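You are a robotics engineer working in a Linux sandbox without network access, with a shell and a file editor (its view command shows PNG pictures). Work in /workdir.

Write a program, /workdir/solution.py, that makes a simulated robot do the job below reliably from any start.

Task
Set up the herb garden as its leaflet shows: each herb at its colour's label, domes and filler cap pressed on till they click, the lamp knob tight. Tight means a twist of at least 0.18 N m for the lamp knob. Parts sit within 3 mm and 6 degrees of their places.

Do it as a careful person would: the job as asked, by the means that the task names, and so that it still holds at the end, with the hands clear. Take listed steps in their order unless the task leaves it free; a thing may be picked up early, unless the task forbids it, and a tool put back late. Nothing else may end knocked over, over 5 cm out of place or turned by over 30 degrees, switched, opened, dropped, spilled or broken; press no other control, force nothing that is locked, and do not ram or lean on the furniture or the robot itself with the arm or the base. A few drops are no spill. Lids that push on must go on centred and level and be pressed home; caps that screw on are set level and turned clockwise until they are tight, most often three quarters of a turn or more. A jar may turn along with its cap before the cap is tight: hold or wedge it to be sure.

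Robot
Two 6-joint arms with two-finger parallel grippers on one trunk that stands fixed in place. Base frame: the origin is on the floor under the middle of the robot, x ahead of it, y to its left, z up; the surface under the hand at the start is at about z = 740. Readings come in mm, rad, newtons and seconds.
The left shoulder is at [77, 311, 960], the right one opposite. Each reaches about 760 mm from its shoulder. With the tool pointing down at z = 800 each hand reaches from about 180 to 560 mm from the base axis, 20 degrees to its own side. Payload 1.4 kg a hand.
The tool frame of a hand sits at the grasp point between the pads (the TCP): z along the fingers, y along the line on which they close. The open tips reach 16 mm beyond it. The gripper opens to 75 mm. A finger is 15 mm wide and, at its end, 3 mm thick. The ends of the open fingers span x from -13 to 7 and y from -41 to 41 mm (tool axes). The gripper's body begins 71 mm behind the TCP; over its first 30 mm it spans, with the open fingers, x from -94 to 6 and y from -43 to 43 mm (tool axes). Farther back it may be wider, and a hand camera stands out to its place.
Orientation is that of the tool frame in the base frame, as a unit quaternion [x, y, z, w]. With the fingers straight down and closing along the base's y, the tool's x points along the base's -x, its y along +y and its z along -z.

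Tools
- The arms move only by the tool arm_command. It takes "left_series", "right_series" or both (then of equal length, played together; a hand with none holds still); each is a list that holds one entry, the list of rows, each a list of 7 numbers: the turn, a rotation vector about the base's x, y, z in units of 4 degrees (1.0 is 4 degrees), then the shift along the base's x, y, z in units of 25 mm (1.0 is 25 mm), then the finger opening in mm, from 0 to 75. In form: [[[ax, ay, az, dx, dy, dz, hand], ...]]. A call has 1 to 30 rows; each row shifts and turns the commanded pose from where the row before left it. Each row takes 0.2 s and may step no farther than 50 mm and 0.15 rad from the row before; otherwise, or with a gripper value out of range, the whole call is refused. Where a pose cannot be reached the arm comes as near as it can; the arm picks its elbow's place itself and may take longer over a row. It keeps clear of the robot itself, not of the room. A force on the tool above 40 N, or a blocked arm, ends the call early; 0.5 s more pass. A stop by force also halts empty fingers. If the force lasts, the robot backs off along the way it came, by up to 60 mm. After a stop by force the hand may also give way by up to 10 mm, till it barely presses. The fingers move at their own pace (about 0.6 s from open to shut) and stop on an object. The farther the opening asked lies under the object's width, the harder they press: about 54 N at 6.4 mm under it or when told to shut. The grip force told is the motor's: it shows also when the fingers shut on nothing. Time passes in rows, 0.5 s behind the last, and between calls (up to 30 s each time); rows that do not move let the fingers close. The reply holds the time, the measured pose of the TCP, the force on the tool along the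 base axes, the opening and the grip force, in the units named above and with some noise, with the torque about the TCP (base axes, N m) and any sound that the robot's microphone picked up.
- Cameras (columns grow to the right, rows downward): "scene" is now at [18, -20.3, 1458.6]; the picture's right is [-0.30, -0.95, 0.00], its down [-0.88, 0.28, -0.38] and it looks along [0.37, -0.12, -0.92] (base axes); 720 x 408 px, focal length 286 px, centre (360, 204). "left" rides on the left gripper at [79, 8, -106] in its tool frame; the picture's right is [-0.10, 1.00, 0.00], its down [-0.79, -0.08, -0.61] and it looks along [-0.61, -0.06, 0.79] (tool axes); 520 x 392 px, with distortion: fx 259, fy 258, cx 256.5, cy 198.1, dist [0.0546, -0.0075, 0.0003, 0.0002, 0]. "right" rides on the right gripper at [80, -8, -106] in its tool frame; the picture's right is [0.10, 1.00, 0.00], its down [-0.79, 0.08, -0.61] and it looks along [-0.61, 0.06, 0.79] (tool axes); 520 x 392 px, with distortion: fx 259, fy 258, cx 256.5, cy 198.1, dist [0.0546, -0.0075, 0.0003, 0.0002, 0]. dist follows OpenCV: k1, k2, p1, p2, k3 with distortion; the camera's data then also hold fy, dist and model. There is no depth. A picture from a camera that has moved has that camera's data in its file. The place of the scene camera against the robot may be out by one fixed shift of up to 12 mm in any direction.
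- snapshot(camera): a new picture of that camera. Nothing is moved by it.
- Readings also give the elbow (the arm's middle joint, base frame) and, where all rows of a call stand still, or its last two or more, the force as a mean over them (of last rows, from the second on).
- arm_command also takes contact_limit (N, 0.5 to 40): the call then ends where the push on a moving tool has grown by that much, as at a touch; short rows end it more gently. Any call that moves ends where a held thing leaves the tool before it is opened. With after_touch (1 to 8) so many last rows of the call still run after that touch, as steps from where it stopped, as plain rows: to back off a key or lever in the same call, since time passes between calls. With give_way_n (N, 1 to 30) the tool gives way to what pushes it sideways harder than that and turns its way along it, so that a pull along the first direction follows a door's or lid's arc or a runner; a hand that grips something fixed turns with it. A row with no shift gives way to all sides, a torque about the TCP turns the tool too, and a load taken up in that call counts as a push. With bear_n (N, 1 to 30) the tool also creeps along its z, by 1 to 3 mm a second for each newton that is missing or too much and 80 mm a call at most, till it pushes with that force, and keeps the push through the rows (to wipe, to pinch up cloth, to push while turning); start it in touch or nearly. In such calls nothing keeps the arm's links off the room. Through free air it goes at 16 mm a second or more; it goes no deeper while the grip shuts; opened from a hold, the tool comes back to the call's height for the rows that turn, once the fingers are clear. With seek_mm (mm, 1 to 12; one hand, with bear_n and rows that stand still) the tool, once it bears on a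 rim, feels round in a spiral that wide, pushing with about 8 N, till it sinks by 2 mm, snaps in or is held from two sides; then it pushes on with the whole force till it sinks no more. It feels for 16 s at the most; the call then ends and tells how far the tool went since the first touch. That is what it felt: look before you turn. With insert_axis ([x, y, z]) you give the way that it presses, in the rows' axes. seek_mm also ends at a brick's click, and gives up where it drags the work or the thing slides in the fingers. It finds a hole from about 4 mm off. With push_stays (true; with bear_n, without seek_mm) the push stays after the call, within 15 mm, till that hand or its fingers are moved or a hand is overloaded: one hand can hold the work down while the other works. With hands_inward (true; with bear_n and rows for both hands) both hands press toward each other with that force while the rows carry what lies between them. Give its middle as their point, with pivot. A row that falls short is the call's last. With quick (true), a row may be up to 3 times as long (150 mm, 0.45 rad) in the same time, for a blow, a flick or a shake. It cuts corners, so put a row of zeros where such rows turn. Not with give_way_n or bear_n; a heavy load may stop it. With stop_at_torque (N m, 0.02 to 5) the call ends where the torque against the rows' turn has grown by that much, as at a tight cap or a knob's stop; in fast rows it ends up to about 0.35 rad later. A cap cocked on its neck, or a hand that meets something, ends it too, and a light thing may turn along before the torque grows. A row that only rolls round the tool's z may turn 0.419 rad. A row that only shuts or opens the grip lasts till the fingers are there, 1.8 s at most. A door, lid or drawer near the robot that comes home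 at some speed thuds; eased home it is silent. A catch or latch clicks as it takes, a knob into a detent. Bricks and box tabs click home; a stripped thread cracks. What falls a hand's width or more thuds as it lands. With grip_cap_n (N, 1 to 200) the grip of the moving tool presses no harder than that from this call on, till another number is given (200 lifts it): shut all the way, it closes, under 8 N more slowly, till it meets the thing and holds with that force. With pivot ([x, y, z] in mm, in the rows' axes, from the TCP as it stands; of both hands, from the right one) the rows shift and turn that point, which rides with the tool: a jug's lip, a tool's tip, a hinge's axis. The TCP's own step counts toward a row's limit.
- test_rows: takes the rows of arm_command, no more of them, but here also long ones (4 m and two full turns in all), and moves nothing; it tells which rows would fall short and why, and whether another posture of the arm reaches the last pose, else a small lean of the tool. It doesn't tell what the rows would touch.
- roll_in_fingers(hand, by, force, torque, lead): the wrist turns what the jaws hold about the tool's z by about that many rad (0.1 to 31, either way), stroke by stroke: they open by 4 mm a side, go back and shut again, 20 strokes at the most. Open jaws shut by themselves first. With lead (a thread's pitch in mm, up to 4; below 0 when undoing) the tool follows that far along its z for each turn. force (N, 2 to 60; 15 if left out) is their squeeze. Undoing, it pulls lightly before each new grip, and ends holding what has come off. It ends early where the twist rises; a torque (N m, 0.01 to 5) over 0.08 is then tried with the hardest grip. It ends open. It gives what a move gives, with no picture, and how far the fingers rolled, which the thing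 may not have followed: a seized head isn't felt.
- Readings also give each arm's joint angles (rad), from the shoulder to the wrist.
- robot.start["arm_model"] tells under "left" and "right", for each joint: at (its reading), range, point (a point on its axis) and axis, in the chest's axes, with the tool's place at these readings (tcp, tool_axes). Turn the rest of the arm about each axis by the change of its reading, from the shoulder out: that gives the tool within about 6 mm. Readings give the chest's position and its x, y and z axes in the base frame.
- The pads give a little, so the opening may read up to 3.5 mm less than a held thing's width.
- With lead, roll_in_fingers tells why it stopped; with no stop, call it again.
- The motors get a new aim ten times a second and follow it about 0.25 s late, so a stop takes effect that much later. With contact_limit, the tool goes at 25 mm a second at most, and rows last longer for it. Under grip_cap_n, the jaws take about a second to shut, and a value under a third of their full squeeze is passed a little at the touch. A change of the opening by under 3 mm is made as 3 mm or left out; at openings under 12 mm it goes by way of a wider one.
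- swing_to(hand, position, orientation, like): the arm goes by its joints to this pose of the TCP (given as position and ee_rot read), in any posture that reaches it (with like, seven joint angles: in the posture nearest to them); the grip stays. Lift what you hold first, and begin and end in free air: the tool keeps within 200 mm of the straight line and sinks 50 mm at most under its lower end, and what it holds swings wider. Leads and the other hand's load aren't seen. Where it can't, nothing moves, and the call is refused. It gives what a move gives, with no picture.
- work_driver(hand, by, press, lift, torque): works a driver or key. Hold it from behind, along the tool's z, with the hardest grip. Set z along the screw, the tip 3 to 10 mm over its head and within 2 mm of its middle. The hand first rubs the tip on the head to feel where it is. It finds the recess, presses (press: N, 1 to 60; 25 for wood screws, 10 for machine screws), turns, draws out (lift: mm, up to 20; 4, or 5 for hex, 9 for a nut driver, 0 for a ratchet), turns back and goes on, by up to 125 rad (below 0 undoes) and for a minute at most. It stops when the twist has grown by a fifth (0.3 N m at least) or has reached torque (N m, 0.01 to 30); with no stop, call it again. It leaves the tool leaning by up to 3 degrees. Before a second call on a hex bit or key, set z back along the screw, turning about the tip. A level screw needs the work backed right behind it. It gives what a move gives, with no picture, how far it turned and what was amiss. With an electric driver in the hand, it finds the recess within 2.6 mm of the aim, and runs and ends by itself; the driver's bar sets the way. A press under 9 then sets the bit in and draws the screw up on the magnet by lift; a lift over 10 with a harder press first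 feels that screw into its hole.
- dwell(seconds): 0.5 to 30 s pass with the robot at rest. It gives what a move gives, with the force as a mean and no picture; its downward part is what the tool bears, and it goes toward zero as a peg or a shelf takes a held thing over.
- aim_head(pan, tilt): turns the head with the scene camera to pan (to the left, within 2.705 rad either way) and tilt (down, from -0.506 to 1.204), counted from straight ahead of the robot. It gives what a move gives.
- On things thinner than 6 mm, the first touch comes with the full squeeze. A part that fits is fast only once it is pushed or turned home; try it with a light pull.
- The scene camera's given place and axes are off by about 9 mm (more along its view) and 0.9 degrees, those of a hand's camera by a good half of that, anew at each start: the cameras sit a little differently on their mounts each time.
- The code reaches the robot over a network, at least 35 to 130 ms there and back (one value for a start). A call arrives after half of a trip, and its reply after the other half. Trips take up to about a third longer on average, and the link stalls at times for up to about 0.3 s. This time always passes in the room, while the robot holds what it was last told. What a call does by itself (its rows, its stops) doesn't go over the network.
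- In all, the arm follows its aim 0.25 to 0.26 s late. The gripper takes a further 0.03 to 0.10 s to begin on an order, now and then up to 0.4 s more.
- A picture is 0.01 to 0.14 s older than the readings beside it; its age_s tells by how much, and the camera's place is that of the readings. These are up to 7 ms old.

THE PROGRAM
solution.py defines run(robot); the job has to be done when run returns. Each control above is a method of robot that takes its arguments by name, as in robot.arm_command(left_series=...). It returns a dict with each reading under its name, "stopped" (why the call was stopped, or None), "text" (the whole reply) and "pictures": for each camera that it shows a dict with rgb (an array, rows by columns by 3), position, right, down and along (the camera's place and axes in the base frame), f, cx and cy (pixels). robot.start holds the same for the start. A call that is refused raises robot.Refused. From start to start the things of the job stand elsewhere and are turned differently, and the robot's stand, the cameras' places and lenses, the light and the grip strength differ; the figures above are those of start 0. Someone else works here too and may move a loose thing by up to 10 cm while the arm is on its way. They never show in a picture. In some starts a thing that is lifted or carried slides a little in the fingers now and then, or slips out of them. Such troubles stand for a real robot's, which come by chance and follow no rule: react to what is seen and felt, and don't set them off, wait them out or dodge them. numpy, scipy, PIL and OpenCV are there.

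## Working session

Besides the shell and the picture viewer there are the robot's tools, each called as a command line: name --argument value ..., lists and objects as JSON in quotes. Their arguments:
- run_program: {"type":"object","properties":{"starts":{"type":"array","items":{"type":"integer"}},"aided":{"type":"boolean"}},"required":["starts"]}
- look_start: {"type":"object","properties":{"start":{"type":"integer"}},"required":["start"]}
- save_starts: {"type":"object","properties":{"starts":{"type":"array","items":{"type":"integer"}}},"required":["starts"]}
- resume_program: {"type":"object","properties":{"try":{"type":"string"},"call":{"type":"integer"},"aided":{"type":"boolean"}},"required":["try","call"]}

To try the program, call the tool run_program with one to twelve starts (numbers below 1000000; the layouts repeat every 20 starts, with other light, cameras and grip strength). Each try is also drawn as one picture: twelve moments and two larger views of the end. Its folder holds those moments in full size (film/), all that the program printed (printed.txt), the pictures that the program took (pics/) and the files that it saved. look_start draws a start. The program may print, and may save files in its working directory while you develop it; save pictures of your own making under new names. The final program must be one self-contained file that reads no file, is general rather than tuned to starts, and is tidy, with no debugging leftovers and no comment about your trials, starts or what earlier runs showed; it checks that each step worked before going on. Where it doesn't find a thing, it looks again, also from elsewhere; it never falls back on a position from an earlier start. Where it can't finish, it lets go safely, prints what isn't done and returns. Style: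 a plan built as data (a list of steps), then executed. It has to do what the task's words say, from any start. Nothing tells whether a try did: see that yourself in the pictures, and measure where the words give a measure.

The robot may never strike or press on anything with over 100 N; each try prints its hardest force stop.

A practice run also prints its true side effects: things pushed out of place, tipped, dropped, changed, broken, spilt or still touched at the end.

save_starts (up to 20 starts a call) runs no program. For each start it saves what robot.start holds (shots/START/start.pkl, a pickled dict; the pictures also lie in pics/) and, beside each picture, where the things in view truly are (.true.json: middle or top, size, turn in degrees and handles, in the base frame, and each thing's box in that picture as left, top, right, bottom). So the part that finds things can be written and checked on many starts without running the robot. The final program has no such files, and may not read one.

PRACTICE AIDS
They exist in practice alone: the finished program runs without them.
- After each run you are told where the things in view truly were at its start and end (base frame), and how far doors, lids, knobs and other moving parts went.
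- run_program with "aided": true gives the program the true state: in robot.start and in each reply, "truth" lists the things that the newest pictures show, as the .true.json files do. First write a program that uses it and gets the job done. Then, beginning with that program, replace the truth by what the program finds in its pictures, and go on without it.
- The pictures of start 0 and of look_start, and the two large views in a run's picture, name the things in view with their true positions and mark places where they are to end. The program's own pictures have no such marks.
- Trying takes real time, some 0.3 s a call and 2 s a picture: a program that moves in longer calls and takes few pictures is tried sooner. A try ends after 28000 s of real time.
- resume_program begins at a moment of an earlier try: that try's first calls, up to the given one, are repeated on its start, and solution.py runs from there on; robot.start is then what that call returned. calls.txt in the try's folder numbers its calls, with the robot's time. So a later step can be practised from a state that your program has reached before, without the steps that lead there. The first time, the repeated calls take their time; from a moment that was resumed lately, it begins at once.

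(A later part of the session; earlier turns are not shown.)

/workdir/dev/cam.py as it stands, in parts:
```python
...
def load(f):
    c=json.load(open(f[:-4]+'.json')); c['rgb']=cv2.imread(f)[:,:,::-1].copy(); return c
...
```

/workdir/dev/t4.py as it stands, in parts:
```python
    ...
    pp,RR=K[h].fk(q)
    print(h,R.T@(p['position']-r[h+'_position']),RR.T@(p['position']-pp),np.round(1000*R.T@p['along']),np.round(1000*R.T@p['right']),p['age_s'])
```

View /workdir/pics/m.png

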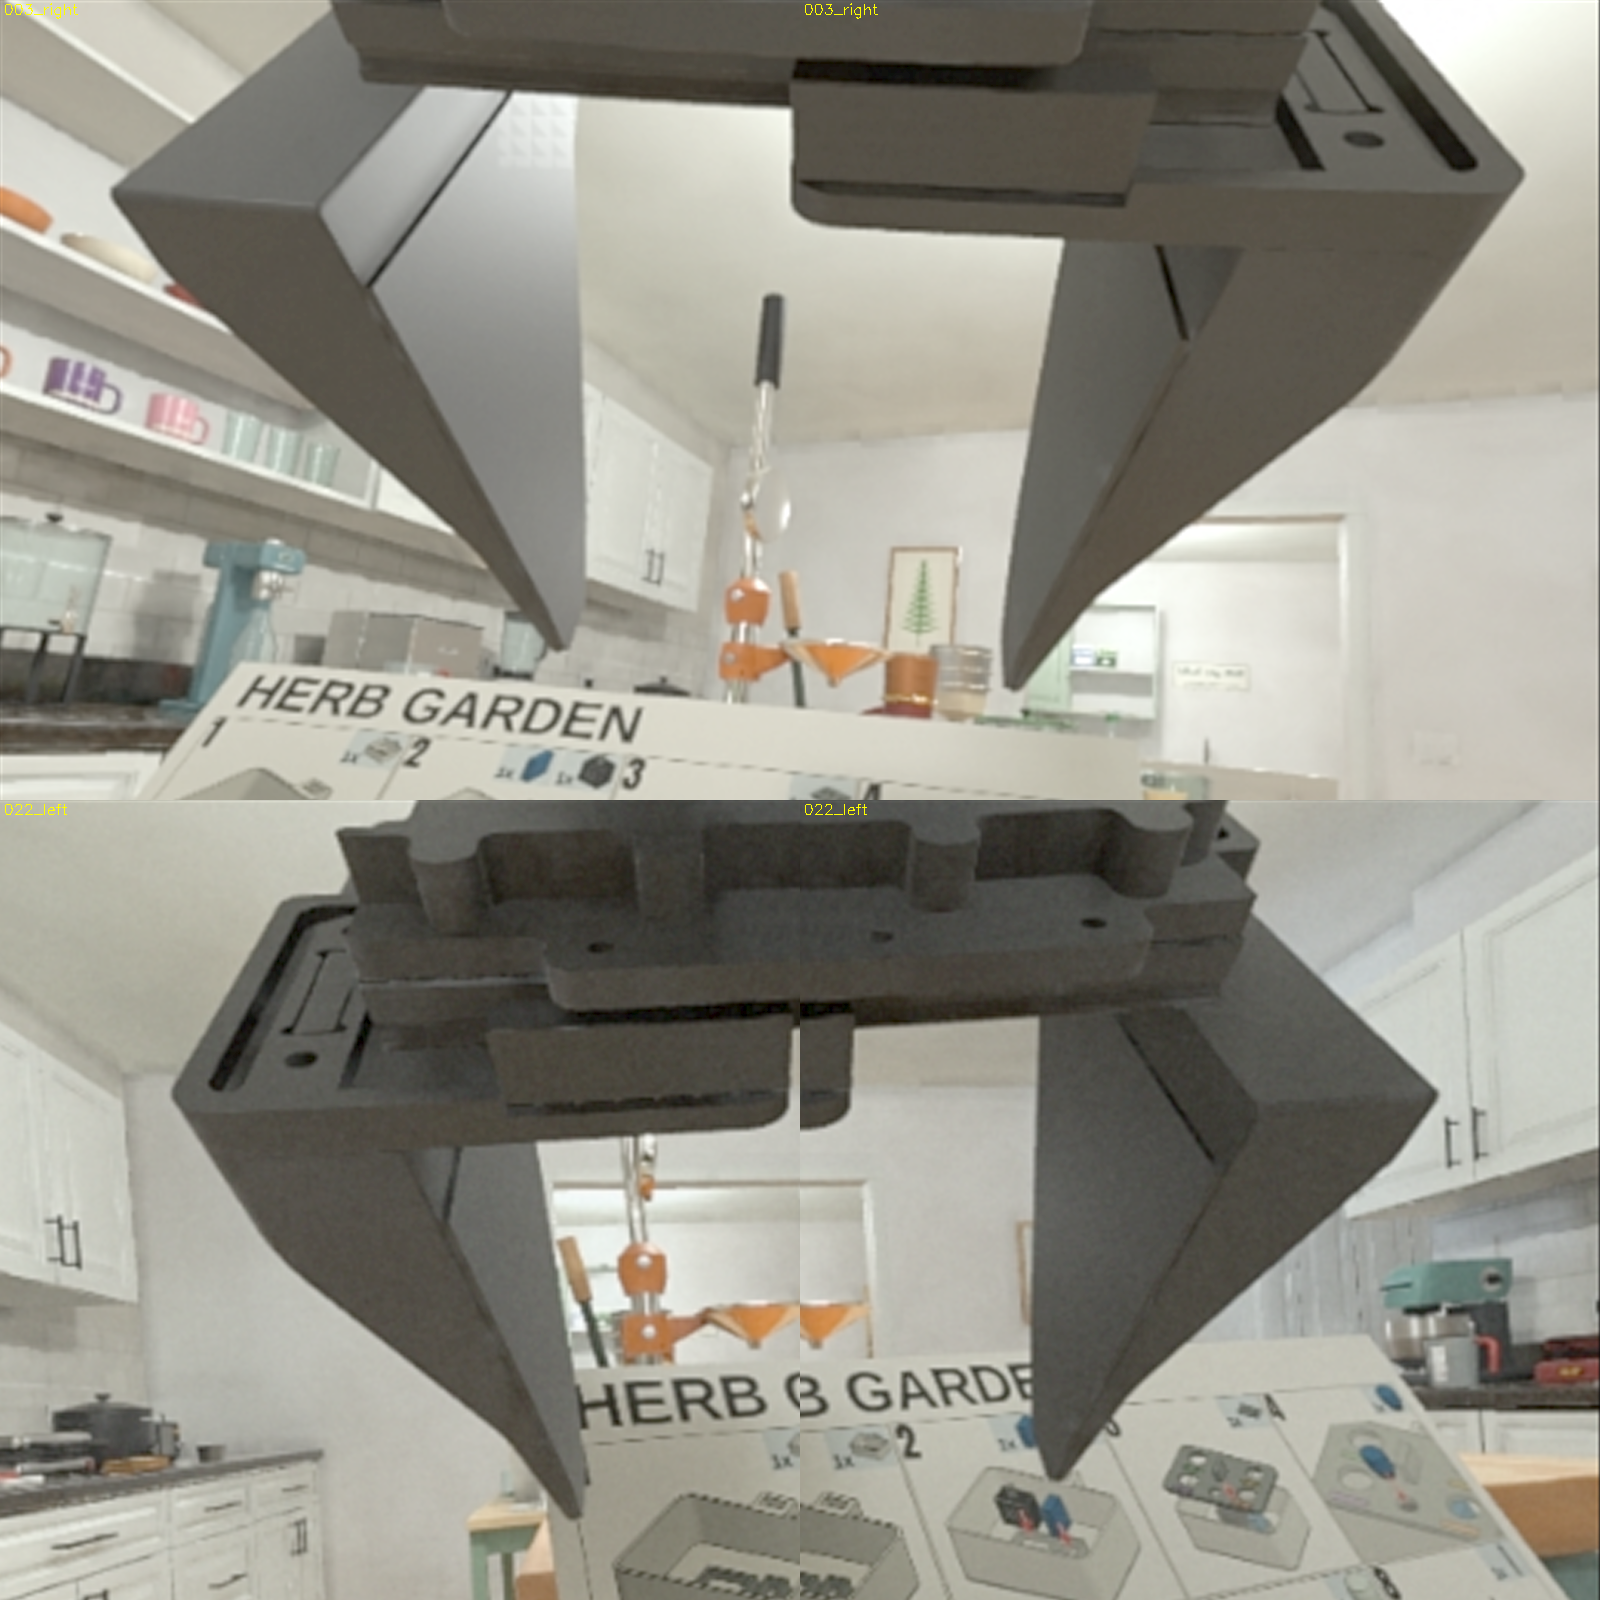

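```bash
cd /workdir; mkdir -p src; cat > src/a_geom.py <<'E'
import numpy as np
import cv2
from scipy.spatial import ConvexHull
from scipy.spatial.transform import Rotation

# ---------------------------------------------------------------- poses (4 x 4, mm)

UP = np.array([0.0, 0.0, 1.0])


def pose(at=(0, 0, 0), turn=None):
    T = np.eye(4)
    T[:3, 3] = at
    if turn is not None:
        T[:3, :3] = turn
    return T


def spin(vector):
    return cv2.Rodrigues(np.asarray(vector, float))[0]


def spin_of(turn):
    return Rotation.from_matrix(turn[:3, :3]).as_rotvec()


def about(axis, degrees):
    return spin(np.eye(3)["xyz".index(axis)] * np.radians(degrees))


def inverse(T):
    return pose(-T[:3, :3].T @ T[:3, 3], T[:3, :3].T)


def carry(T, points):
    return np.asarray(points, float) @ T[:3, :3].T + T[:3, 3]


def nudged(T, step):
    """T shifted by step[:3] and turned about its own origin by step[3:], in the outer axes."""
    return pose(T[:3, 3] + step[:3], spin(step[3:]) @ T[:3, :3])


def between(A, B):
    """The step that nudges A to B."""
    return np.r_[B[:3, 3] - A[:3, 3], spin_of(B[:3, :3] @ A[:3, :3].T)]


def unit(v):
    return v / (np.linalg.norm(v, axis=-1, keepdims=True) + 1e-12)


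# ---------------------------------------------------------------- shapes

def ring(radius, z, half=(0, 0), at=(0, 0), n=10):
    """The line at `radius` round a rectangle of `half` sides: a circle, a rounded or (n = 0) a sharp rectangle."""
    points = []
    for k, sign in enumerate(np.array([(1, 1), (-1, 1), (-1, -1), (1, -1)])):
        if n == 0:
            points.append(sign * (np.array(half) + radius))
            continue
        for a in (k + np.arange(n + any(half)) / n) * np.pi / 2:
            points.append(sign * half + radius * np.array([np.cos(a), np.sin(a)]))
    return np.c_[np.array(points) + at, np.full(len(points), float(z))]


def sweep(profile, half=(0, 0), at=(0, 0), n=10, tube=False):
    """A solid from rings (radius, z), listed from the bottom out, up and in again."""
    rings = [ring(r, z, half, at, n) for r, z in profile]
    m, count = len(rings[0]), len(rings)
    faces = []
    for k in range(count if tube else count - 1):
        a, b = k * m, (k + 1) % count * m
        for i in range(m):
            j = (i + 1) % m
            faces += [(a + i, a + j, b + j), (a + i, b + j, b + i)]
    if not tube:
        top = (count - 1) * m
        for i in range(1, m - 1):
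            faces += [(0, i + 1, i), (top, top + i, top + i + 1)]
    return np.vstack(rings), np.array(faces)


def block(half, low, high, at=(0, 0)):
    return sweep([(0, low), (0, high)], half, at, 0)


def frame(half, wall, low, high, at=(0, 0)):
    return sweep([(0, low), (wall, low), (wall, high), (0, high)], half, at, 0, True)


def hull(points):
    points = np.array(points, float)
    h = ConvexHull(points, qhull_options="QJ")
    faces = h.simplices.copy()
    a, b, c = points[faces].transpose(1, 0, 2)
    flip = np.sum(np.cross(b - a, c - a) * h.equations[:, :3], 1) < 0
    faces[flip] = faces[flip, ::-1]
    return points, faces


class Shape:
    """Solids, and marks drawn on faces that look up; gives the edges that a camera would see."""

    def __init__(self, solids, marks=(), creases=True):
        points, faces, count = [], [], 0
        for p, f in solids:
            points.append(p)
            faces.append(f + count)
            count += len(p)
        self.faces = np.vstack(faces)
        a, b, c = np.vstack(points)[self.faces].transpose(1, 0, 2)
        self.normals = unit(np.cross(b - a, c - a))
        sides = {}
        for k, face in enumerate(self.faces.tolist()):
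            for i, j in zip(face, face[1:] + face[:1]):
                sides[i, j] = k
        edges = np.array([(i, j, k, sides[j, i]) for (i, j), k in sides.items() if i < j])
        left, right = self.normals[edges[:, 2]], self.normals[edges[:, 3]]
        bend = np.sum(left * right, 1)
        bent = bend < 0.99999
        ends, left, right, sharp = [edges[bent, :2]], [left[bent]], [right[bent]], [(bend[bent] < 0.6) & creases]
        for mark in marks:
            i = np.arange(len(mark))
            points.append(mark)
            ends.append(count + np.c_[i, np.roll(i, -1)])
            left.append(np.tile(UP, (len(i), 1)))
            right.append(left[-1])
            sharp.append(np.ones(len(i), bool))
            count += len(mark)
        self.points, self.ends = np.vstack(points), np.vstack(ends)
        self.left, self.right, self.sharp = np.vstack(left), np.vstack(right), np.concatenate(sharp)
        self.middle = (self.points.min(0) + self.points.max(0)) / 2
        self.radius = np.linalg.norm(self.points - self.middle, axis=1).max()

    def outline(self, eye, focal, spacing):
        """Edge numbers and places along them, about `spacing` pixels apart, seen from `eye`."""
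        a, b = self.points[self.ends].transpose(1, 0, 2)
        sight = eye - (a + b) / 2
        distance = np.maximum(np.linalg.norm(sight, axis=1), 30)
        left, right = np.sum(self.left * sight, 1) > 0, np.sum(self.right * sight, 1) > 0
        seen = np.flatnonzero((left != right) | (self.sharp & left & right))
        length = np.linalg.norm(np.cross((b - a)[seen], unit(sight[seen])), axis=1) * focal / distance[seen]
        total = np.r_[0, np.cumsum(length)]
        marks = np.arange(spacing / 2, total[-1], spacing)
        k = np.searchsorted(total, marks) - 1
        return seen[k], (marks - total[k]) / length[k]

    def hides(self, eye, points, margin=0.6):
        """Which of the points lie behind this shape, seen from `eye` (all in the shape's frame)."""
        rays, hidden = points - eye, np.zeros(len(points), bool)
        length = np.linalg.norm(rays, axis=1)
        towards = self.middle - eye
        along = rays @ towards / length
        near = np.flatnonzero((towards @ towards - along ** 2 < self.radius ** 2) & (length > along - self.radius))
        a, b, c = (self.points[self.faces] - eye).transpose(1, 0, 2)
        front = np.sum(a * self.normals, 1) < 0
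        a, b, c = a[front], b[front], c[front]
        planes = [np.cross(p, q).T.astype(np.float32) for p, q in ((b, a), (c, b), (a, c))]
        volume = np.sum(a * np.cross(c, b), 1)
        for chunk in np.array_split(near, len(near) // 2000 + 1):
            u, v, w = (rays[chunk].astype(np.float32) @ plane for plane in planes)
            i, j = np.nonzero((u >= 0) & (v >= 0) & (w >= 0))
            share = volume[j] / (u[i, j] + v[i, j] + w[i, j] + 1e-9)
            hidden[chunk[i[(1 - share) * length[chunk[i]] > margin]]] = True
        return hidden


# ---------------------------------------------------------------- pictures

class Picture:
    def __init__(self, data):
        self.rgb = np.asarray(data["rgb"])
        self.height, self.width = self.rgb.shape[:2]
        self.focal = np.array([data["f"], data.get("fy", data["f"])], float)
        self.centre = np.array([data["cx"], data["cy"]], float) - 0.5 * ("dist" not in data)
        self.dist = np.array(data.get("dist", np.zeros(5)), float)
        axes = np.array([data["right"], data["down"], data["along"]], float).T
        self.told = pose(data["position"], Rotation.from_matrix(axes).as_matrix())
        self.pose = self.told
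        tone = cv2.GaussianBlur(self.rgb.astype(np.float32), (0, 0), 0.6)
        self.tone = tone * np.float32(230 / max(np.percentile(tone.mean(2), 97), 120))

    def pixels(self, local):
        """Pixels of points given in the camera's frame."""
        flat = local[..., :2] / np.maximum(local[..., 2:], 1e-3)
        r2 = np.minimum(np.sum(flat ** 2, -1, keepdims=True), 3)
        k1, k2, p1, p2, k3 = self.dist
        x, y = flat[..., :1], flat[..., 1:]
        skew = np.concatenate([2 * p1 * x * y + p2 * (r2 + 2 * x * x), p1 * (r2 + 2 * y * y) + 2 * p2 * x * y], -1)
        return (flat * (1 + r2 * (k1 + r2 * (k2 + r2 * k3))) + skew) * self.focal + self.centre

    def project(self, points):
        return self.pixels(carry(inverse(self.pose), points))

    def rays(self, pixels):
        K = np.array([[self.focal[0], 0, self.centre[0]], [0, self.focal[1], self.centre[1]], [0, 0, 1]])
        flat = cv2.undistortPoints(np.asarray(pixels, float).reshape(-1, 1, 2), K, self.dist)[:, 0]
        return unit(np.c_[flat, np.ones(len(flat))] @ self.pose[:3, :3].T)

    def on_level(self, pixels, z):
        rays, eye = self.rays(pixels), self.pose[:3, 3]
        return eye + rays * ((z - eye[2]) / np.minimum(rays[:, 2:], -1e-3))

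    def inside(self, pixels, border=3):
        return np.all((pixels > border) & (pixels < [self.width - 1 - border, self.height - 1 - border]), -1)

    def sample(self, pixels, image=None):
        pixels = np.asarray(pixels, np.float32)
        grid = pixels.reshape(len(pixels), -1, 2)
        image = self.tone if image is None else image
        out = np.vstack([cv2.remap(image, g[..., 0], g[..., 1], cv2.INTER_LINEAR, borderMode=cv2.BORDER_REPLICATE)
                         for g in np.array_split(grid, len(grid) // 30000 + 1)])
        return out.reshape(pixels.shape[:-1] + image.shape[2:])

    def slopes(self, pixels, normals, reach):
        """Strength of the colour change across each edge, every half pixel within `reach`."""
        steps = np.arange(-reach - 1, reach + 1.01, 0.5)
        line = pixels[:, None] + steps[:, None] * normals[:, None]
        side = 1.2 * normals[:, None, ::-1] * [1, -1]
        colour = (self.sample(line - side) + self.sample(line) + self.sample(line + side)) / 3
        change = colour[:, 2:] - colour[:, :-2]
        return steps[1:-1], np.sqrt(np.mean(change ** 2, -1))

    def edges(self, pixels, normals, reach, floor=2.0):
        """For each point the offset of the likeliest edge along its normal, and that edge's weight (0: none)."""
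        steps, slope = self.slopes(pixels, normals, reach)
        before, at, after = slope[:, :-2], slope[:, 1:-1], slope[:, 2:]
        peak = (at >= before) & (at > after) & (at > floor)
        merit = peak * np.sqrt(at) * np.exp(-0.5 * (steps[1:-1] / (0.6 * reach)) ** 2)
        row, k = np.arange(len(pixels)), merit.argmax(1)
        before, at, after = before[row, k], at[row, k], after[row, k]
        offset = steps[1:-1][k] + 0.25 * (after - before) / np.maximum(2 * at - before - after, 1e-6)
        found = peak[row, k]
        return np.where(found, offset, 0), found * at ** 2 / (at ** 2 + (2.5 * floor) ** 2)
E
cat > dev/kitp.py <<'E'
import sys; sys.path[:0]=['/workdir/src','/workdir/dev']
from a_geom import *
P0=dict(
 deck_a=68,deck_b=88,deck_r=16,deck_lo=6,deck_hi=11,h_a=20,h_b=5,h_x=0,h_top=29,hole_x1=35,hole_x0=-28,hole_y=52,hole_r=16.5,fill_x=-45,fill_r=11,
 lab_x1=2,lab_x0=-57,lab_y=52,lab_a=5.5,lab_b=18,
 tank_a=68,tank_b=88,tank_r=16,tank_h=64,tank_w=4,tank_f=4,
 pp_x=0,pp_y=12,pp_a=15,pp_b=21,pp_w=3,pp_h=14, fp_x=0,fp_y=-28,fp_a=18,fp_b=8,
 so_x=82,so_a=8,so_b=13,so_w=5,so_h=62,so_lo=20,
 pump_a=14,pump_b=20,pump_h=34,noz_r=4.5,noz_h=44,noz_x=0,noz_y=0,
 fil_a=17,fil_b=7,fil_h=34,
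 bas_r0=12.5,bas_r1=16,bas_z1=40,bas_R=20.5,bas_R2=19.5,bas_z2=46,bas_h=47.5,bas_ri=13,
 plug_r0=9,plug_r1=12,plug_z1=38,plug_r2=12,plug_z2=51,plug_R=12.5,plug_h=56,
 hold_r=14,hold_ri=11,hold_h=14,
 cap_r0=10,cap_z0=7,cap_R=13,cap_z1=18.5,cap_r1=11.7,cap_h=20,
 knob_r0=7,knob_z0=5,knob_R=12.5,knob_h=15,knob_ri=3,
 dome_R=23,dome_z1=24,dome_r2=20,dome_z2=30,dome_r3=12,dome_z3=34,dome_h=35,
 mast_a=7,mast_b=12,mast_h=138,ten_a=5,ten_b=8,ten_h=154,stud_r=3,stud_h=168,
 mh_a=8,mh_b=13,mh_w=3,mh_h=14,
 lamp_a=35,lamp_b=75,lamp_r=14,lamp_h=10,lh_x=12,lh_a=20,lh_b=5,lh_h=27,arm_b=11,arm_h=10,col_x=83,col_a=6,col_b=9,col_w=5.5,col_h=18,
 mat_a=170,mat_b=340,mat_r=20,
)
def geo(P):
    p=type('P',(),P); G={}
    def rr(a,b,r,prof,n=5,**k): return sweep([(r+d,z) for d,z in prof],(a-r,b-r),n=n,**k)
    G['deck']=([rr(p.deck_a,p.deck_b,p.deck_r,[(0,p.deck_lo),(0,p.deck_hi)]),
        rr(p.h_a,p.h_b,2.5,[(0,p.deck_hi),(0,p.h_top-2.5),(-0.7,p.h_top-0.7),(-2.4,p.h_top)],n=2,at=(p.h_x,0))],
        [ring(p.hole_r,p.deck_hi,at=(x,y)) for x in (p.hole_x0,p.hole_x1) for y in (-p.hole_y,p.hole_y)]+[ring(p.fill_r,p.deck_hi,at=(p.fill_x,0))]
        +[ring(0,p.deck_hi,(p.lab_a,p.lab_b),(x,y),0) for x in (p.lab_x0,p.lab_x1) for y in (-p.lab_y,p.lab_y)])
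    G['tank']=([rr(p.tank_a,p.tank_b,p.tank_r,[(0,0),(0,p.tank_h),(-p.tank_w,p.tank_h),(-p.tank_w,p.tank_f)]),
        frame((p.pp_a,p.pp_b),p.pp_w,p.tank_f,p.pp_h,(p.pp_x,p.pp_y)),frame((p.fp_a,p.fp_b),p.pp_w,p.tank_f,p.pp_h,(p.fp_x,p.fp_y)),
        frame((p.so_a,p.so_b),p.so_w,p.so_lo,p.so_h,(p.so_x,0))],[])
    G['pump']=([block((p.pump_a,p.pump_b),0,p.pump_h),sweep([(p.noz_r,p.pump_h),(p.noz_r,p.noz_h)],at=(p.noz_x,p.noz_y),n=5)],[])
    G['filter']=([block((p.fil_a,p.fil_b),0,p.fil_h)],[])
    G['basket']=([sweep([(p.bas_r0,0),(p.bas_r1,p.bas_z1),(p.bas_R,p.bas_z1),(p.bas_R,p.bas_z2),(p.bas_R2,p.bas_h),(p.bas_ri,p.bas_h),(9,3)])],[])
    G['plug']=([sweep([(p.plug_r0,0),(p.plug_r1,p.plug_z1),(p.plug_r2,p.plug_z2),(p.plug_R,p.plug_z2),(p.plug_R,p.plug_h)])],[])
    G['holder']=([sweep([(p.hold_ri,0),(p.hold_r,0),(p.hold_r,p.hold_h),(p.hold_ri,p.hold_h)],tube=True)],[])
    G['cap']=([sweep([(p.cap_r0,0),(p.cap_r0,p.cap_z0),(p.cap_R,p.cap_z0),(p.cap_R,p.cap_z1),(p.cap_r1,p.cap_h)])],[])
    G['knob']=([sweep([(p.knob_r0,0),(p.knob_r0,p.knob_z0),(p.knob_R,p.knob_z0),(p.knob_R,p.knob_h)])],[ring(p.knob_ri,p.knob_h,n=5)])
    G['dome']=([sweep([(p.dome_R,0),(p.dome_R,p.dome_z1),(p.dome_r2,p.dome_z2),(p.dome_r3,p.dome_z3),(1,p.dome_h)])],[],False)
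    G['mast']=([block((p.mast_a,p.mast_b),0,p.mast_h),block((p.ten_a,p.ten_b),p.mast_h,p.ten_h),sweep([(p.stud_r,p.ten_h),(p.stud_r,p.stud_h)],n=4)],[])
    G['stand']=([frame((p.mh_a,p.mh_b),p.mh_w,0,p.mh_h)],[])
    c0=p.col_x-p.col_a-p.col_w
    G['lamp']=([rr(p.lamp_a,p.lamp_b,p.lamp_r,[(-1.5,0),(0,1.5),(0,p.lamp_h-1.5),(-1.5,p.lamp_h)]),
        rr(p.lh_a,p.lh_b,2.5,[(0,p.lamp_h),(0,p.lh_h-2.5),(-0.7,p.lh_h-0.7),(-2.4,p.lh_h)],n=2,at=(p.lh_x,0)),
        block(((c0-p.lamp_a)/2,p.arm_b),0,p.arm_h,((c0+p.lamp_a)/2,0)),frame((p.col_a,p.col_b),p.col_w,0,p.col_h,(p.col_x,0))],[])
    G['mat']=([rr(p.mat_a,p.mat_b,p.mat_r,[(0,-0.1),(0,0)])],[],False)
    return G
def shapes(P): return {k:Shape(*v) for k,v in geo(P).items()}
def verts(P): return {k:np.vstack([s[0] for s in v[0]]+list(v[1])) for k,v in geo(P).items()}
LAY=[('deck',393,-40),('tank',560,-40),('pump',510,265),('filter',510,191),('cap',582,265),('knob',582,191),('mast',617,125),('stand',617,125),('lamp',540,-280),('mat',485,-35)]
LAY+=[('basket',x,y) for x in (362,434) for y in (191,265)]+[(k,x,118) for x in (357,417,477,537) for k in ('plug','holder')]+[('dome',x,y) for x in (360,442) for y in (-215,-297)]
E
cat > dev/ba.py <<'E'
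from kitp import *
import pickle
np.set_printoptions(precision=2,suppress=True,linewidth=160)
def handmask(pics):
    m=np.percentile(np.array([p.rgb.max(2) for p in pics]),80,axis=0)
    m=(m<105).astype(np.uint8); m=cv2.morphologyEx(m,cv2.MORPH_CLOSE,np.ones((9,9))); 
    n,l=cv2.connectedComponents(m); m=(l==l[-3,260]).astype(np.uint8)
    cs,_=cv2.findContours(m,cv2.RETR_EXTERNAL,cv2.CHAIN_APPROX_NONE); cv2.drawContours(m,cs,-1,1,-1)
    return cv2.dilate(m,np.ones((9,9))).astype(np.float32)
def samples(pic,things,S,spacing=3):
    out=[];eye=pic.pose[:3,3]
    for i,(k,T) in enumerate(things):
        s=S[k]; e,t=s.outline(carry(inverse(T),eye),pic.focal[0],spacing)
        a,b=s.points[s.ends[e]].transpose(1,0,2); X=carry(T,a+(b-a)*t[:,None]); D=unit(b-a)@T[:3,:3].T
        out.append(np.c_[np.full(len(e),i),e,t,X,D])
    o=np.vstack(out); L=carry(inverse(pic.pose),o[:,3:6]); px=pic.pixels(L)
    ok=pic.inside(px)&(L[:,2]>20)&(np.abs(L[:,:2]).max(1)<1.5*L[:,2]); o=o[ok];px=px[ok]
    if getattr(pic,'mask',None) is not None and len(o): o=o[pic.sample(px,pic.mask)<0.1]
    for k,T in things:
        if k=='mat' or not len(o): continue
        Ti=inverse(T); o=o[~S[k].hides(carry(Ti,eye),carry(Ti,o[:,3:6]))]
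    px=pic.project(o[:,3:6]); d=unit(pic.project(o[:,3:6]+0.1*o[:,6:9])-px)
    return o,px,d[:,::-1]*[1,-1]
def jac(pic,X,nrm):
    px=pic.project(X); g=np.stack([np.sum((pic.project(X+0.01*e)-px)*nrm,1)/0.01 for e in np.eye(3)],1)
    return g,-np.c_[g,np.cross(X-pic.pose[:3,3],g)]
def coarse(pic,things,S,R=24):
    o,px,n=samples(pic,things,S,5)
    gx=cv2.Sobel(pic.tone,-1,1,0)/8;gy=cv2.Sobel(pic.tone,-1,0,1)/8
    Jm=np.dstack([(gx*gx).mean(2),(gx*gy).mean(2),(gy*gy).mean(2)]); Jm=Jm/(Jm[...,0]+Jm[...,2]+25)[...,None]
    Jm=cv2.GaussianBlur(Jm,(0,0),2)
    w=np.c_[n[:,0]**2-n[:,1]**2,4*n[:,0]*n[:,1],n[:,1]**2-n[:,0]**2]
    d=np.stack(np.meshgrid(np.arange(-R,R+1,2),np.arange(-R,R+1,2)),-1).reshape(-1,2)
    best=(-1e9,)
    for roll in (-3,-1.5,0,1.5,3):
        T0=pic.pose; pic.pose=T0@pose(turn=about('z',roll)); q=pic.project(o[:,3:6]); pic.pose=T0
        sc=np.einsum('nkc,nc->k',pic.sample(q[:,None]+d,Jm),w)
        if sc.max()>best[0]: best=(sc.max(),roll,d[sc.argmax()])
    pic.pose=pic.pose@pose(turn=about('z',best[1])@spin([best[2][1]/290,-best[2][0]/290,0]))
def fitcam(pic,things,S,reaches=(8,6,4,3,2,2)):
    T0=pic.pose
    for r in reaches:
        o,px,n=samples(pic,things,S); off,w=pic.edges(px,n,r); g,J=jac(pic,o[:,3:6],n)
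        Pm=np.diag(1/np.array([5,5,5,.05,.05,.05])**2)*10; x=np.zeros(6); x0=between(T0,pic.pose)
        for it in range(5):
            ww=w/(1+((off-J@x)/(0.3*r))**2); x=np.linalg.solve(J.T@(J*ww[:,None])+Pm,J.T@(ww*off)-Pm@x0)
        pic.pose=nudged(pic.pose,x)
def draw(pic,things,S,sc=2,r=2):
    o,px,n=samples(pic,things,S,2); im=cv2.resize(pic.rgb[:,:,::-1],None,fx=sc,fy=sc,interpolation=cv2.INTER_CUBIC)
    off,w=pic.edges(px,n,r)
    for p,a,b in zip(px,off,w):
        cv2.circle(im,tuple(np.round(((p+0.5)*sc-0.5)*8).astype(int).tolist()),int(3*sc),(0,255,0) if b>0 and abs(a)<0.6 else (0,0,255),-1,cv2.LINE_AA,3)
    return im[::-1,::-1]
def grid(ims,cols):
    ims=list(ims)
    while len(ims)%cols: ims.append(np.zeros_like(ims[0]))
    return np.vstack([np.hstack(ims[i:i+cols]) for i in range(0,len(ims),cols)])
def loadpics(run):
    L=pickle.load(open(f'/workdir/runs/{run}/log.pkl','rb')); pics=[]
    for n,h,p,r in L:
        q=Picture(p); q.hand=h; q.read=r; pics.append(q)
    for h in ('left','right'):
        m=handmask([p for p in pics if p.hand==h])
        for p in pics:
            if p.hand==h: p.mask=m
    return pics
E
cat > dev/t5.py <<'E'
from ba import *
pics=loadpics('005_start1'); S=shapes(P0)
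things=[(k,pose((x,y,749))) for k,x,y in LAY]
ims=[]
for i in (0,9,16,17,18,32):
    p=pics[i]; coarse(p,things,S); fitcam(p,things,S); print(i,between(p.told,p.pose)*[1,1,1,57.3,57.3,57.3]); ims.append(draw(p,things,S,1.3))
cv2.imwrite('/workdir/pics/m.png',grid(ims,3))
E
time python3 dev/t5.py
```

```text
0 [ 0.55 -3.86 -2.29 -0.22  0.53  0.22]
9 [ 2.46 -1.12 -0.38 -2.02 -0.04 -0.61]
16 [ 8.53 -0.25  0.43 -1.89  0.61  0.01]
17 [ 1.61  0.58 -3.24 -1.16  0.52  0.04]
18 [1.1  3.23 9.89 2.25 1.38 1.86]
32 [ 1.73 -2.05 10.63  4.21  1.34  2.61]
real	0m2.211s
user	0m2.602s
sys	0m0.263s
```

View /workdir/pics/m.png

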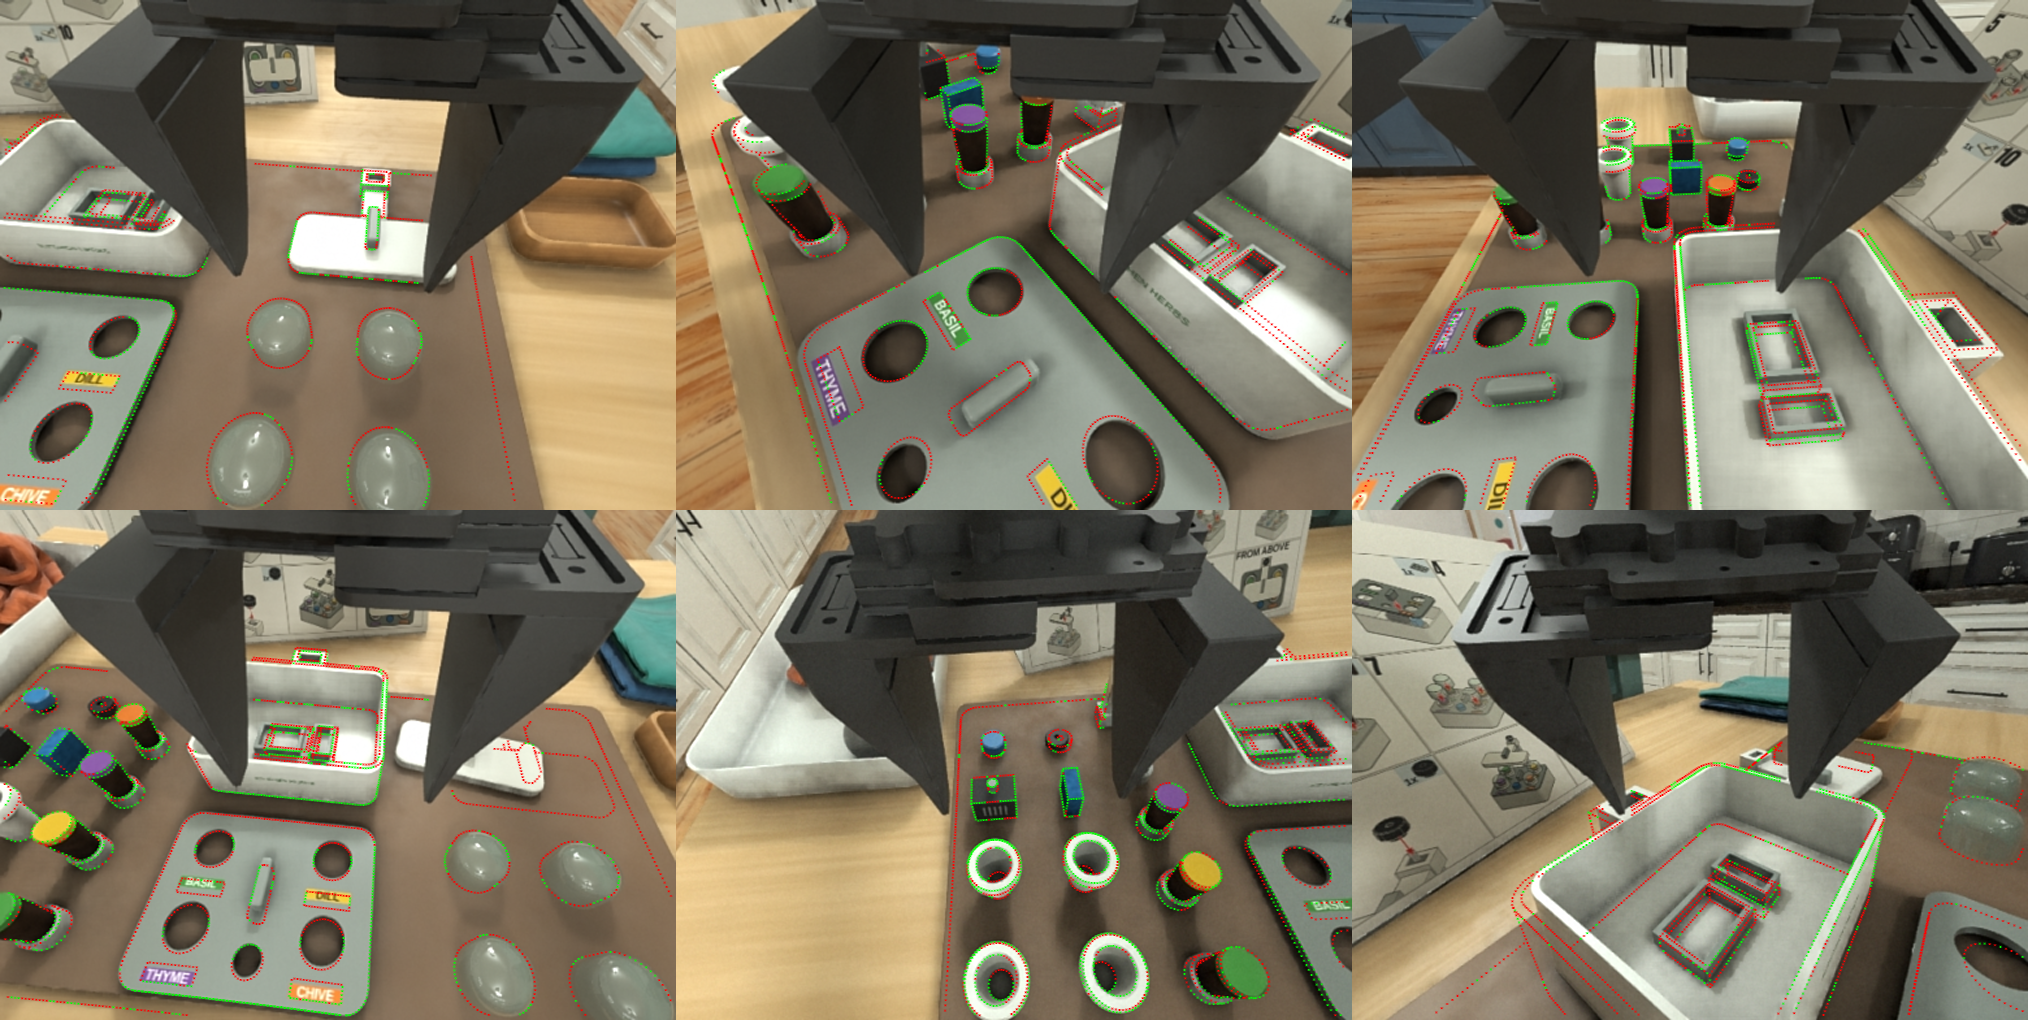

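```bash
cd /workdir; cat >> dev/ba.py <<'E'
import scipy.sparse as sp, scipy.sparse.linalg as spl
def bundle(pics,lay,P,free,reaches,vertsf=verts,shapesf=shapes,psig=1.0,verbose=True):
    """lay: list of dict(kind,T,sig(6),pics(set or None),T0)"""
    P=dict(P)
    for r in reaches:
        S=shapesf(P); V=vertsf(P); dV={}
        for j,k in enumerate(free):
            V2=vertsf({**P,k:P[k]+0.01})
            for kind in V:
                d=(V2[kind]-V[kind])/0.01
                if np.abs(d).max()>1e-6: dV.setdefault(kind,[]).append((j,d))
        nP=len(free); nL=6*len(lay); N=nP+nL+6*len(pics); Js=[];offs=[];ws=[]
        for c,pic in enumerate(pics):
            idx=[i for i,l in enumerate(lay) if l.get('pics') is None or c in l['pics']]
            things=[(lay[i]['kind'],lay[i]['T']) for i in idx]
            o,px,n=samples(pic,things,S)
            if not len(o): continue
            off,w=pic.edges(px,n,r); g,Jc=jac(pic,o[:,3:6],n)
            J=np.zeros((len(o),N),np.float32); J[:,nP+nL+6*c:nP+nL+6*c+6]=Jc
            for a,i in enumerate(idx):
                m=np.flatnonzero(o[:,0]==a); kind,T=things[a]
                if not len(m): continue
                J[m,nP+6*i:nP+6*i+6]=np.c_[g[m],np.cross(o[m,3:6]-T[:3,3],g[m])]
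                e=S[kind].ends[o[m,1].astype(int)]; t=o[m,2:3]; gl=g[m]@T[:3,:3]
                for j,d in dV.get(kind,[]): J[m,j]=np.sum((d[e[:,0]]*(1-t)+d[e[:,1]]*t)*gl,1)
                w[m]*=lay[i].get('w',1)
            Js.append(sp.csr_matrix(J));offs.append(off);ws.append(w)
        J=sp.vstack(Js).tocsr().astype(float);off=np.concatenate(offs);w=np.concatenate(ws)
        sig=np.r_[np.full(nP,psig),np.concatenate([l['sig'] for l in lay]),np.concatenate([getattr(p,'sig',[8,8,8,.06,.06,.06]) for p in pics])]
        x0=np.r_[np.zeros(nP),np.concatenate([between(l['T0'],l['T']) for l in lay]),np.concatenate([between(p.told,p.pose) for p in pics])]
        Pm=3/sig**2; x=np.zeros(N)
        for it in range(6):
            ww=w/(1+((off-J@x)/(0.25*r))**2)
            H=(J.T@J.multiply(ww[:,None])).toarray()+np.diag(Pm); x=np.linalg.solve(H,J.T@(ww*off)-Pm*x0)
        for j,k in enumerate(free): P[k]+=x[j]
        for i,l in enumerate(lay): l['T']=nudged(l['T'],x[nP+6*i:nP+6*i+6])
        for c,p in enumerate(pics): p.pose=nudged(p.pose,x[nP+nL+6*c:nP+nL+6*c+6])
        res=off-J@x
        if verbose: print('reach',r,'n',len(off),'found %.2f'%(w>0).mean(),'med %.3f'%np.median(np.abs(res[w>0])),'in %.3f'%np.mean((w>0)&(np.abs(res)<0.6)))
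    return P
def item(kind,x,y,s=0.3,yaw=0,sy=1e-4,pics=None,z=749,w=1):
    T=pose((x,y,z),about('z',yaw)); return dict(kind=kind,T=T,T0=T,sig=np.array([s,s,1e-3,1e-5,1e-5,sy]),pics=pics,w=w)
E
cat > dev/t6.py <<'E'
from ba import *
pics=loadpics('005_start1')
P=dict(P0); P.update(tank_a=65,tank_b=85,tank_h=60,tank_w=3.5,so_h=60,so_x=80,lab_x1=4,lab_x0=-59,h_x=4,hole_r=15.5,fill_r=9.5,mat_b=355,mat_a=172,dome_R=22.5,pp_y=14,fp_y=-25,knob_R=13.5,knob_h=17,knob_z0=7)
lay=[]
for k,x,y in LAY:
    if k=='lamp': lay+=[item(k,x,y,3,pics=set(range(7))),item(k,594-29.5,-227+5.2,3,-10,0.02,pics=set(range(7,40)))]
    elif k=='mat': lay.append(item(k,483,-48,10))
    elif k=='tank': lay.append(item(k,558,-40,3))
    else: lay.append(item(k,x,y))
S=shapes(P)
for c,p in enumerate(pics):
    th=[(l['kind'],l['T']) for l in lay if (l['pics'] is None or c in l['pics']) and l['kind']!='mat']
    coarse(p,th,S); fitcam(p,th,S)
fixed=['deck_a','deck_b','h_top','pump_a','pump_b','noz_h','fil_a','fil_b','fil_h','plug_h','cap_h','stud_h','mast_a','mast_b','lamp_b','lh_h','so_lo']
free=[k for k in P if k not in fixed]
P=bundle(pics,lay,P,free,[8,8,6,6,5,4,4,3,3,3,2,2,2])
print({k:round(float(v),1) for k,v in P.items()})
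for l in lay: print(l['kind'],l['T'][:3,3],np.degrees(spin_of(l['T']))[2].round(1),end='; ')
pickle.dump((P,lay,pics),open('/workdir/dev/ba1.pkl','wb'))
S=shapes(P); ims=[]
for c,p in enumerate(pics):
    th=[(l['kind'],l['T']) for l in lay if (l['pics'] is None or c in l['pics'])]
    print(c,p.hand,between(p.told,p.pose)*[1,1,1,57.3,57.3,57.3])
    if c in (3,9,16,13,21,32): ims.append(draw(p,th,S,1.3))
cv2.imwrite('/workdir/pics/m.png',grid(ims,3))
E
time python3 dev/t6.py
```

```text
reach 8 n 33678 found 0.98 med 0.642 in 0.472
reach 8 n 34210 found 0.99 med 0.577 in 0.509
reach 6 n 34479 found 0.99 med 0.485 in 0.557
reach 6 n 34712 found 0.99 med 0.450 in 0.583
reach 5 n 34399 found 0.99 med 0.427 in 0.603
reach 4 n 34829 found 0.99 med 0.382 in 0.644
reach 4 n 34910 found 0.99 med 0.373 in 0.650
reach 3 n 35651 found 0.98 med 0.333 in 0.677
reach 3 n 35626 found 0.98 med 0.330 in 0.680
reach 3 n 35787 found 0.99 med 0.315 in 0.694
reach 2 n 35768 found 0.96 med 0.293 in 0.689
reach 2 n 35670 found 0.96 med 0.280 in 0.703
reach 2 n 35762 found 0.95 med 0.277 in 0.695
{'deck_a': 68.0, 'deck_b': 88.0, 'deck_r': 16.1, 'deck_lo': 12.5, 'deck_hi': 12.6, 'h_a': 18.8, 'h_b': 4.9, 'h_x': 7.1, 'h_top': 29.0, 'hole_x1': 35.9, 'hole_x0': -26.0, 'hole_y': 52.0, 'hole_r': 16.6, 'fill_x': -44.0, 'fill_r': 10.2, 'lab_x1': 5.1, 'lab_x0': -58.5, 'lab_y': 52.0, 'lab_a': 3.0, 'lab_b': 18.0, 'tank_a': 65.4, 'tank_b': 87.8, 'tank_r': 10.7, 'tank_h': 58.7, 'tank_w': 0.0, 'tank_f': 3.2, 'pp_x': -2.5, 'pp_y': 20.0, 'pp_a': 17.2, 'pp_b': 23.2, 'pp_w': -0.0, 'pp_h': 16.0, 'fp_x': -0.5, 'fp_y': -25.7, 'fp_a': 20.0, 'fp_b': 9.6, 'so_x': 86.5, 'so_a': 10.2, 'so_b': 18.8, 'so_w': -0.0, 'so_h': 56.5, 'so_lo': 20.0, 'pump_a': 14.0, 'pump_b': 20.0, 'pump_h': 31.6, 'noz_r': 4.5, 'noz_h': 44.0, 'noz_x':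 -0.0, 'noz_y': -0.0, 'fil_a': 17.0, 'fil_b': 7.0, 'fil_h': 34.0, 'bas_r0': 11.9, 'bas_r1': 17.3, 'bas_z1': 38.5, 'bas_R': 20.6, 'bas_R2': 20.6, 'bas_z2': 46.3, 'bas_h': 46.6, 'bas_ri': 13.1, 'plug_r0': 10.0, 'plug_r1': 12.3, 'plug_z1': 38.0, 'plug_r2': 12.4, 'plug_z2': 50.3, 'plug_R': 12.5, 'plug_h': 56.0, 'hold_r': 14.5, 'hold_ri': 11.3, 'hold_h': 14.4, 'cap_r0': 7.1, 'cap_z0': 7.8, 'cap_R': 12.9, 'cap_z1': 16.6, 'cap_r1': 11.7, 'cap_h': 20.0, 'knob_r0': 5.1, 'knob_z0': 4.5, 'knob_R': 11.9, 'knob_h': 16.2, 'knob_ri': 1.4, 'dome_R': 22.9, 'dome_z1': 17.5, 'dome_r2': 18.9, 'dome_z2': 30.1, 'dome_r3': 11.6, 'dome_z3': 34.2, 'dome_h': 35.0, 'mast_a': 7.0, 'mast_b': 12.0, 'mast_h': 136.7, 'ten_a': 4.8, 'ten_b': 7.7, 'ten_h': 154.7, 'stud_r': 2.7, 'stud_h': 168.0, 'mh_a': 11.6, 'mh_b': 16.9, 'mh_w': 0.0, 'mh_h': 18.1, 'lamp_a': 31.7, 'lamp_b': 75.0, 'lamp_r': 13.7, 'lamp_h': 12.1, 'lh_x': 13.5, 'lh_a': 20.6, 'lh_b': 5.7, 'lh_h': 27.0, 'arm_b': 12.9, 'arm_h': 10.6, 'col_x': 85.3, 'col_a': 5.5, 'col_b': 8.3, 'col_w': 6.8, 'col_h': 18.6, 'mat_a': 171.7, 'mat_b': 349.6, 'mat_r': 14.6}
deck [393.04 -39.94 749.  ] 0.0; tank [558.95 -39.75 749.  ] 0.0; pump [510.19 265.03 749.  ] -0.0; filter [510.13 190.85 749.  ] -0.0; cap [582.45 265.   749.  ] 0.0; knob [581.99 191.69 749.  ] -0.0; mast [616.99 125.07 749.  ] -0.0; stand [617.29 124.91 749.  ] -0.0; lamp [ 537.91 -279.24  749.  ] -0.0; lamp [ 562.24 -222.34  749.  ] -10.2; mat [489.86 -39.72 749.  ] 0.0; basket [361.98 190.94 749.  ] 0.0; basket [361.92 265.02 749.  ] 0.0; basket [433.94 190.88 749.  ] -0.0; basket [433.93 264.96 749.  ] 0.0; plug [357.02 117.97 749.  ] 0.0; holder [356.96 117.93 749.  ] -0.0; plug [416.94 117.99 749.  ] -0.0; holder [416.97 117.92 749.  ] 0.0; plug [476.89 117.92 749.  ] 0.0; holder [476.98 117.9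  749.  ] -0.0; plug [536.88 117.97 749.  ] 0.0; holder [536.98 117.88 749.  ] -0.0; dome [ 359.93 -214.88  749.  ] 0.0; dome [ 359.86 -297.03  749.  ] -0.0; dome [ 441.78 -215.    749.  ] -0.0; dome [ 441.9  -297.04  749.  ] -0.0; 0 right [ 3.53 -1.05 -2.88 -0.45  0.85  0.19]
1 right [ 2.18  2.55  0.68 -0.8   1.19 -0.39]
2 right [ 3.46  0.15 -2.69 -0.63  0.83  0.06]
3 right [ 3.93 -0.18 -1.71 -0.26  1.36 -0.07]
4 right [ 5.29 -1.69 -1.59 -0.56  1.55 -0.65]
5 right [ 6.21 -0.46 -1.94 -0.86  1.33 -0.39]
6 right [ 0.19  1.17 -3.94  0.24  1.09 -0.1 ]
7 right [ 6.52  0.72 -3.12 -1.25  0.68 -0.32]
8 right [ 4.37 -3.6  -4.27 -0.95  0.82 -0.24]
9 right [ 5.38 -0.78 -4.12 -1.42  0.13 -0.33]
10 right [-0.41 -3.3  -4.76 -0.29  0.94  0.14]
11 right [ 4.48 -4.78 -2.99 -0.86  1.08 -0.32]
12 right [ 2.22 -1.88  0.23 -1.64  0.82 -0.24]
13 right [ 3.75 -3.71  1.45 -1.28  1.94 -0.91]
14 right [ 3.16  3.   -2.16 -1.51  0.3  -0.36]
15 right [-3.13  1.26  1.16 -2.04  0.88 -1.53]
16 right [ 2.57  1.1  -0.92 -1.79 -0.4  -0.45]
17 right [ 3.19 -1.03 -4.12 -0.82  0.81  0.09]
18 left [ 3.84  3.02 11.74  2.32  2.02  1.84]
19 left [ 3.6   3.45 12.39  2.35  2.21  1.83]
20 left [ 3.79  0.53 11.82  2.32  2.14  1.54]
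21 left [-0.69  0.02  9.06  1.42  2.62  1.85]
22 left [-1.81  2.86  7.73  0.94  2.85  2.43]
23 left [ 4.3   5.17 11.12  2.17  2.37  2.06]
24 left [ 1.55 -3.45  5.03  2.02  2.95  1.38]
25 left [4.71 4.26 9.35 3.19 1.55 1.86]
26 left [ 1.11  3.5  10.17  2.78  1.75  1.85]
27 left [ 7.03  5.08 12.56  3.07  1.13  1.87]
28 left [-1.02  4.01  8.58  1.67  2.68  2.1 ]
29 left [-4.86  4.1   4.21  0.79  3.33  2.45]
30 left [-4.28  4.05  4.8   0.84  3.01  2.5 ]
31 left [0.77 7.34 8.71 2.44 1.81 2.28]
32 left [-1.06 10.51  8.6   3.17  1.81  2.76]
33 left [0.29 5.37 8.31 2.54 1.87 1.95]
real	0m32.429s
user	0m37.291s
sys	0m0.645s
```

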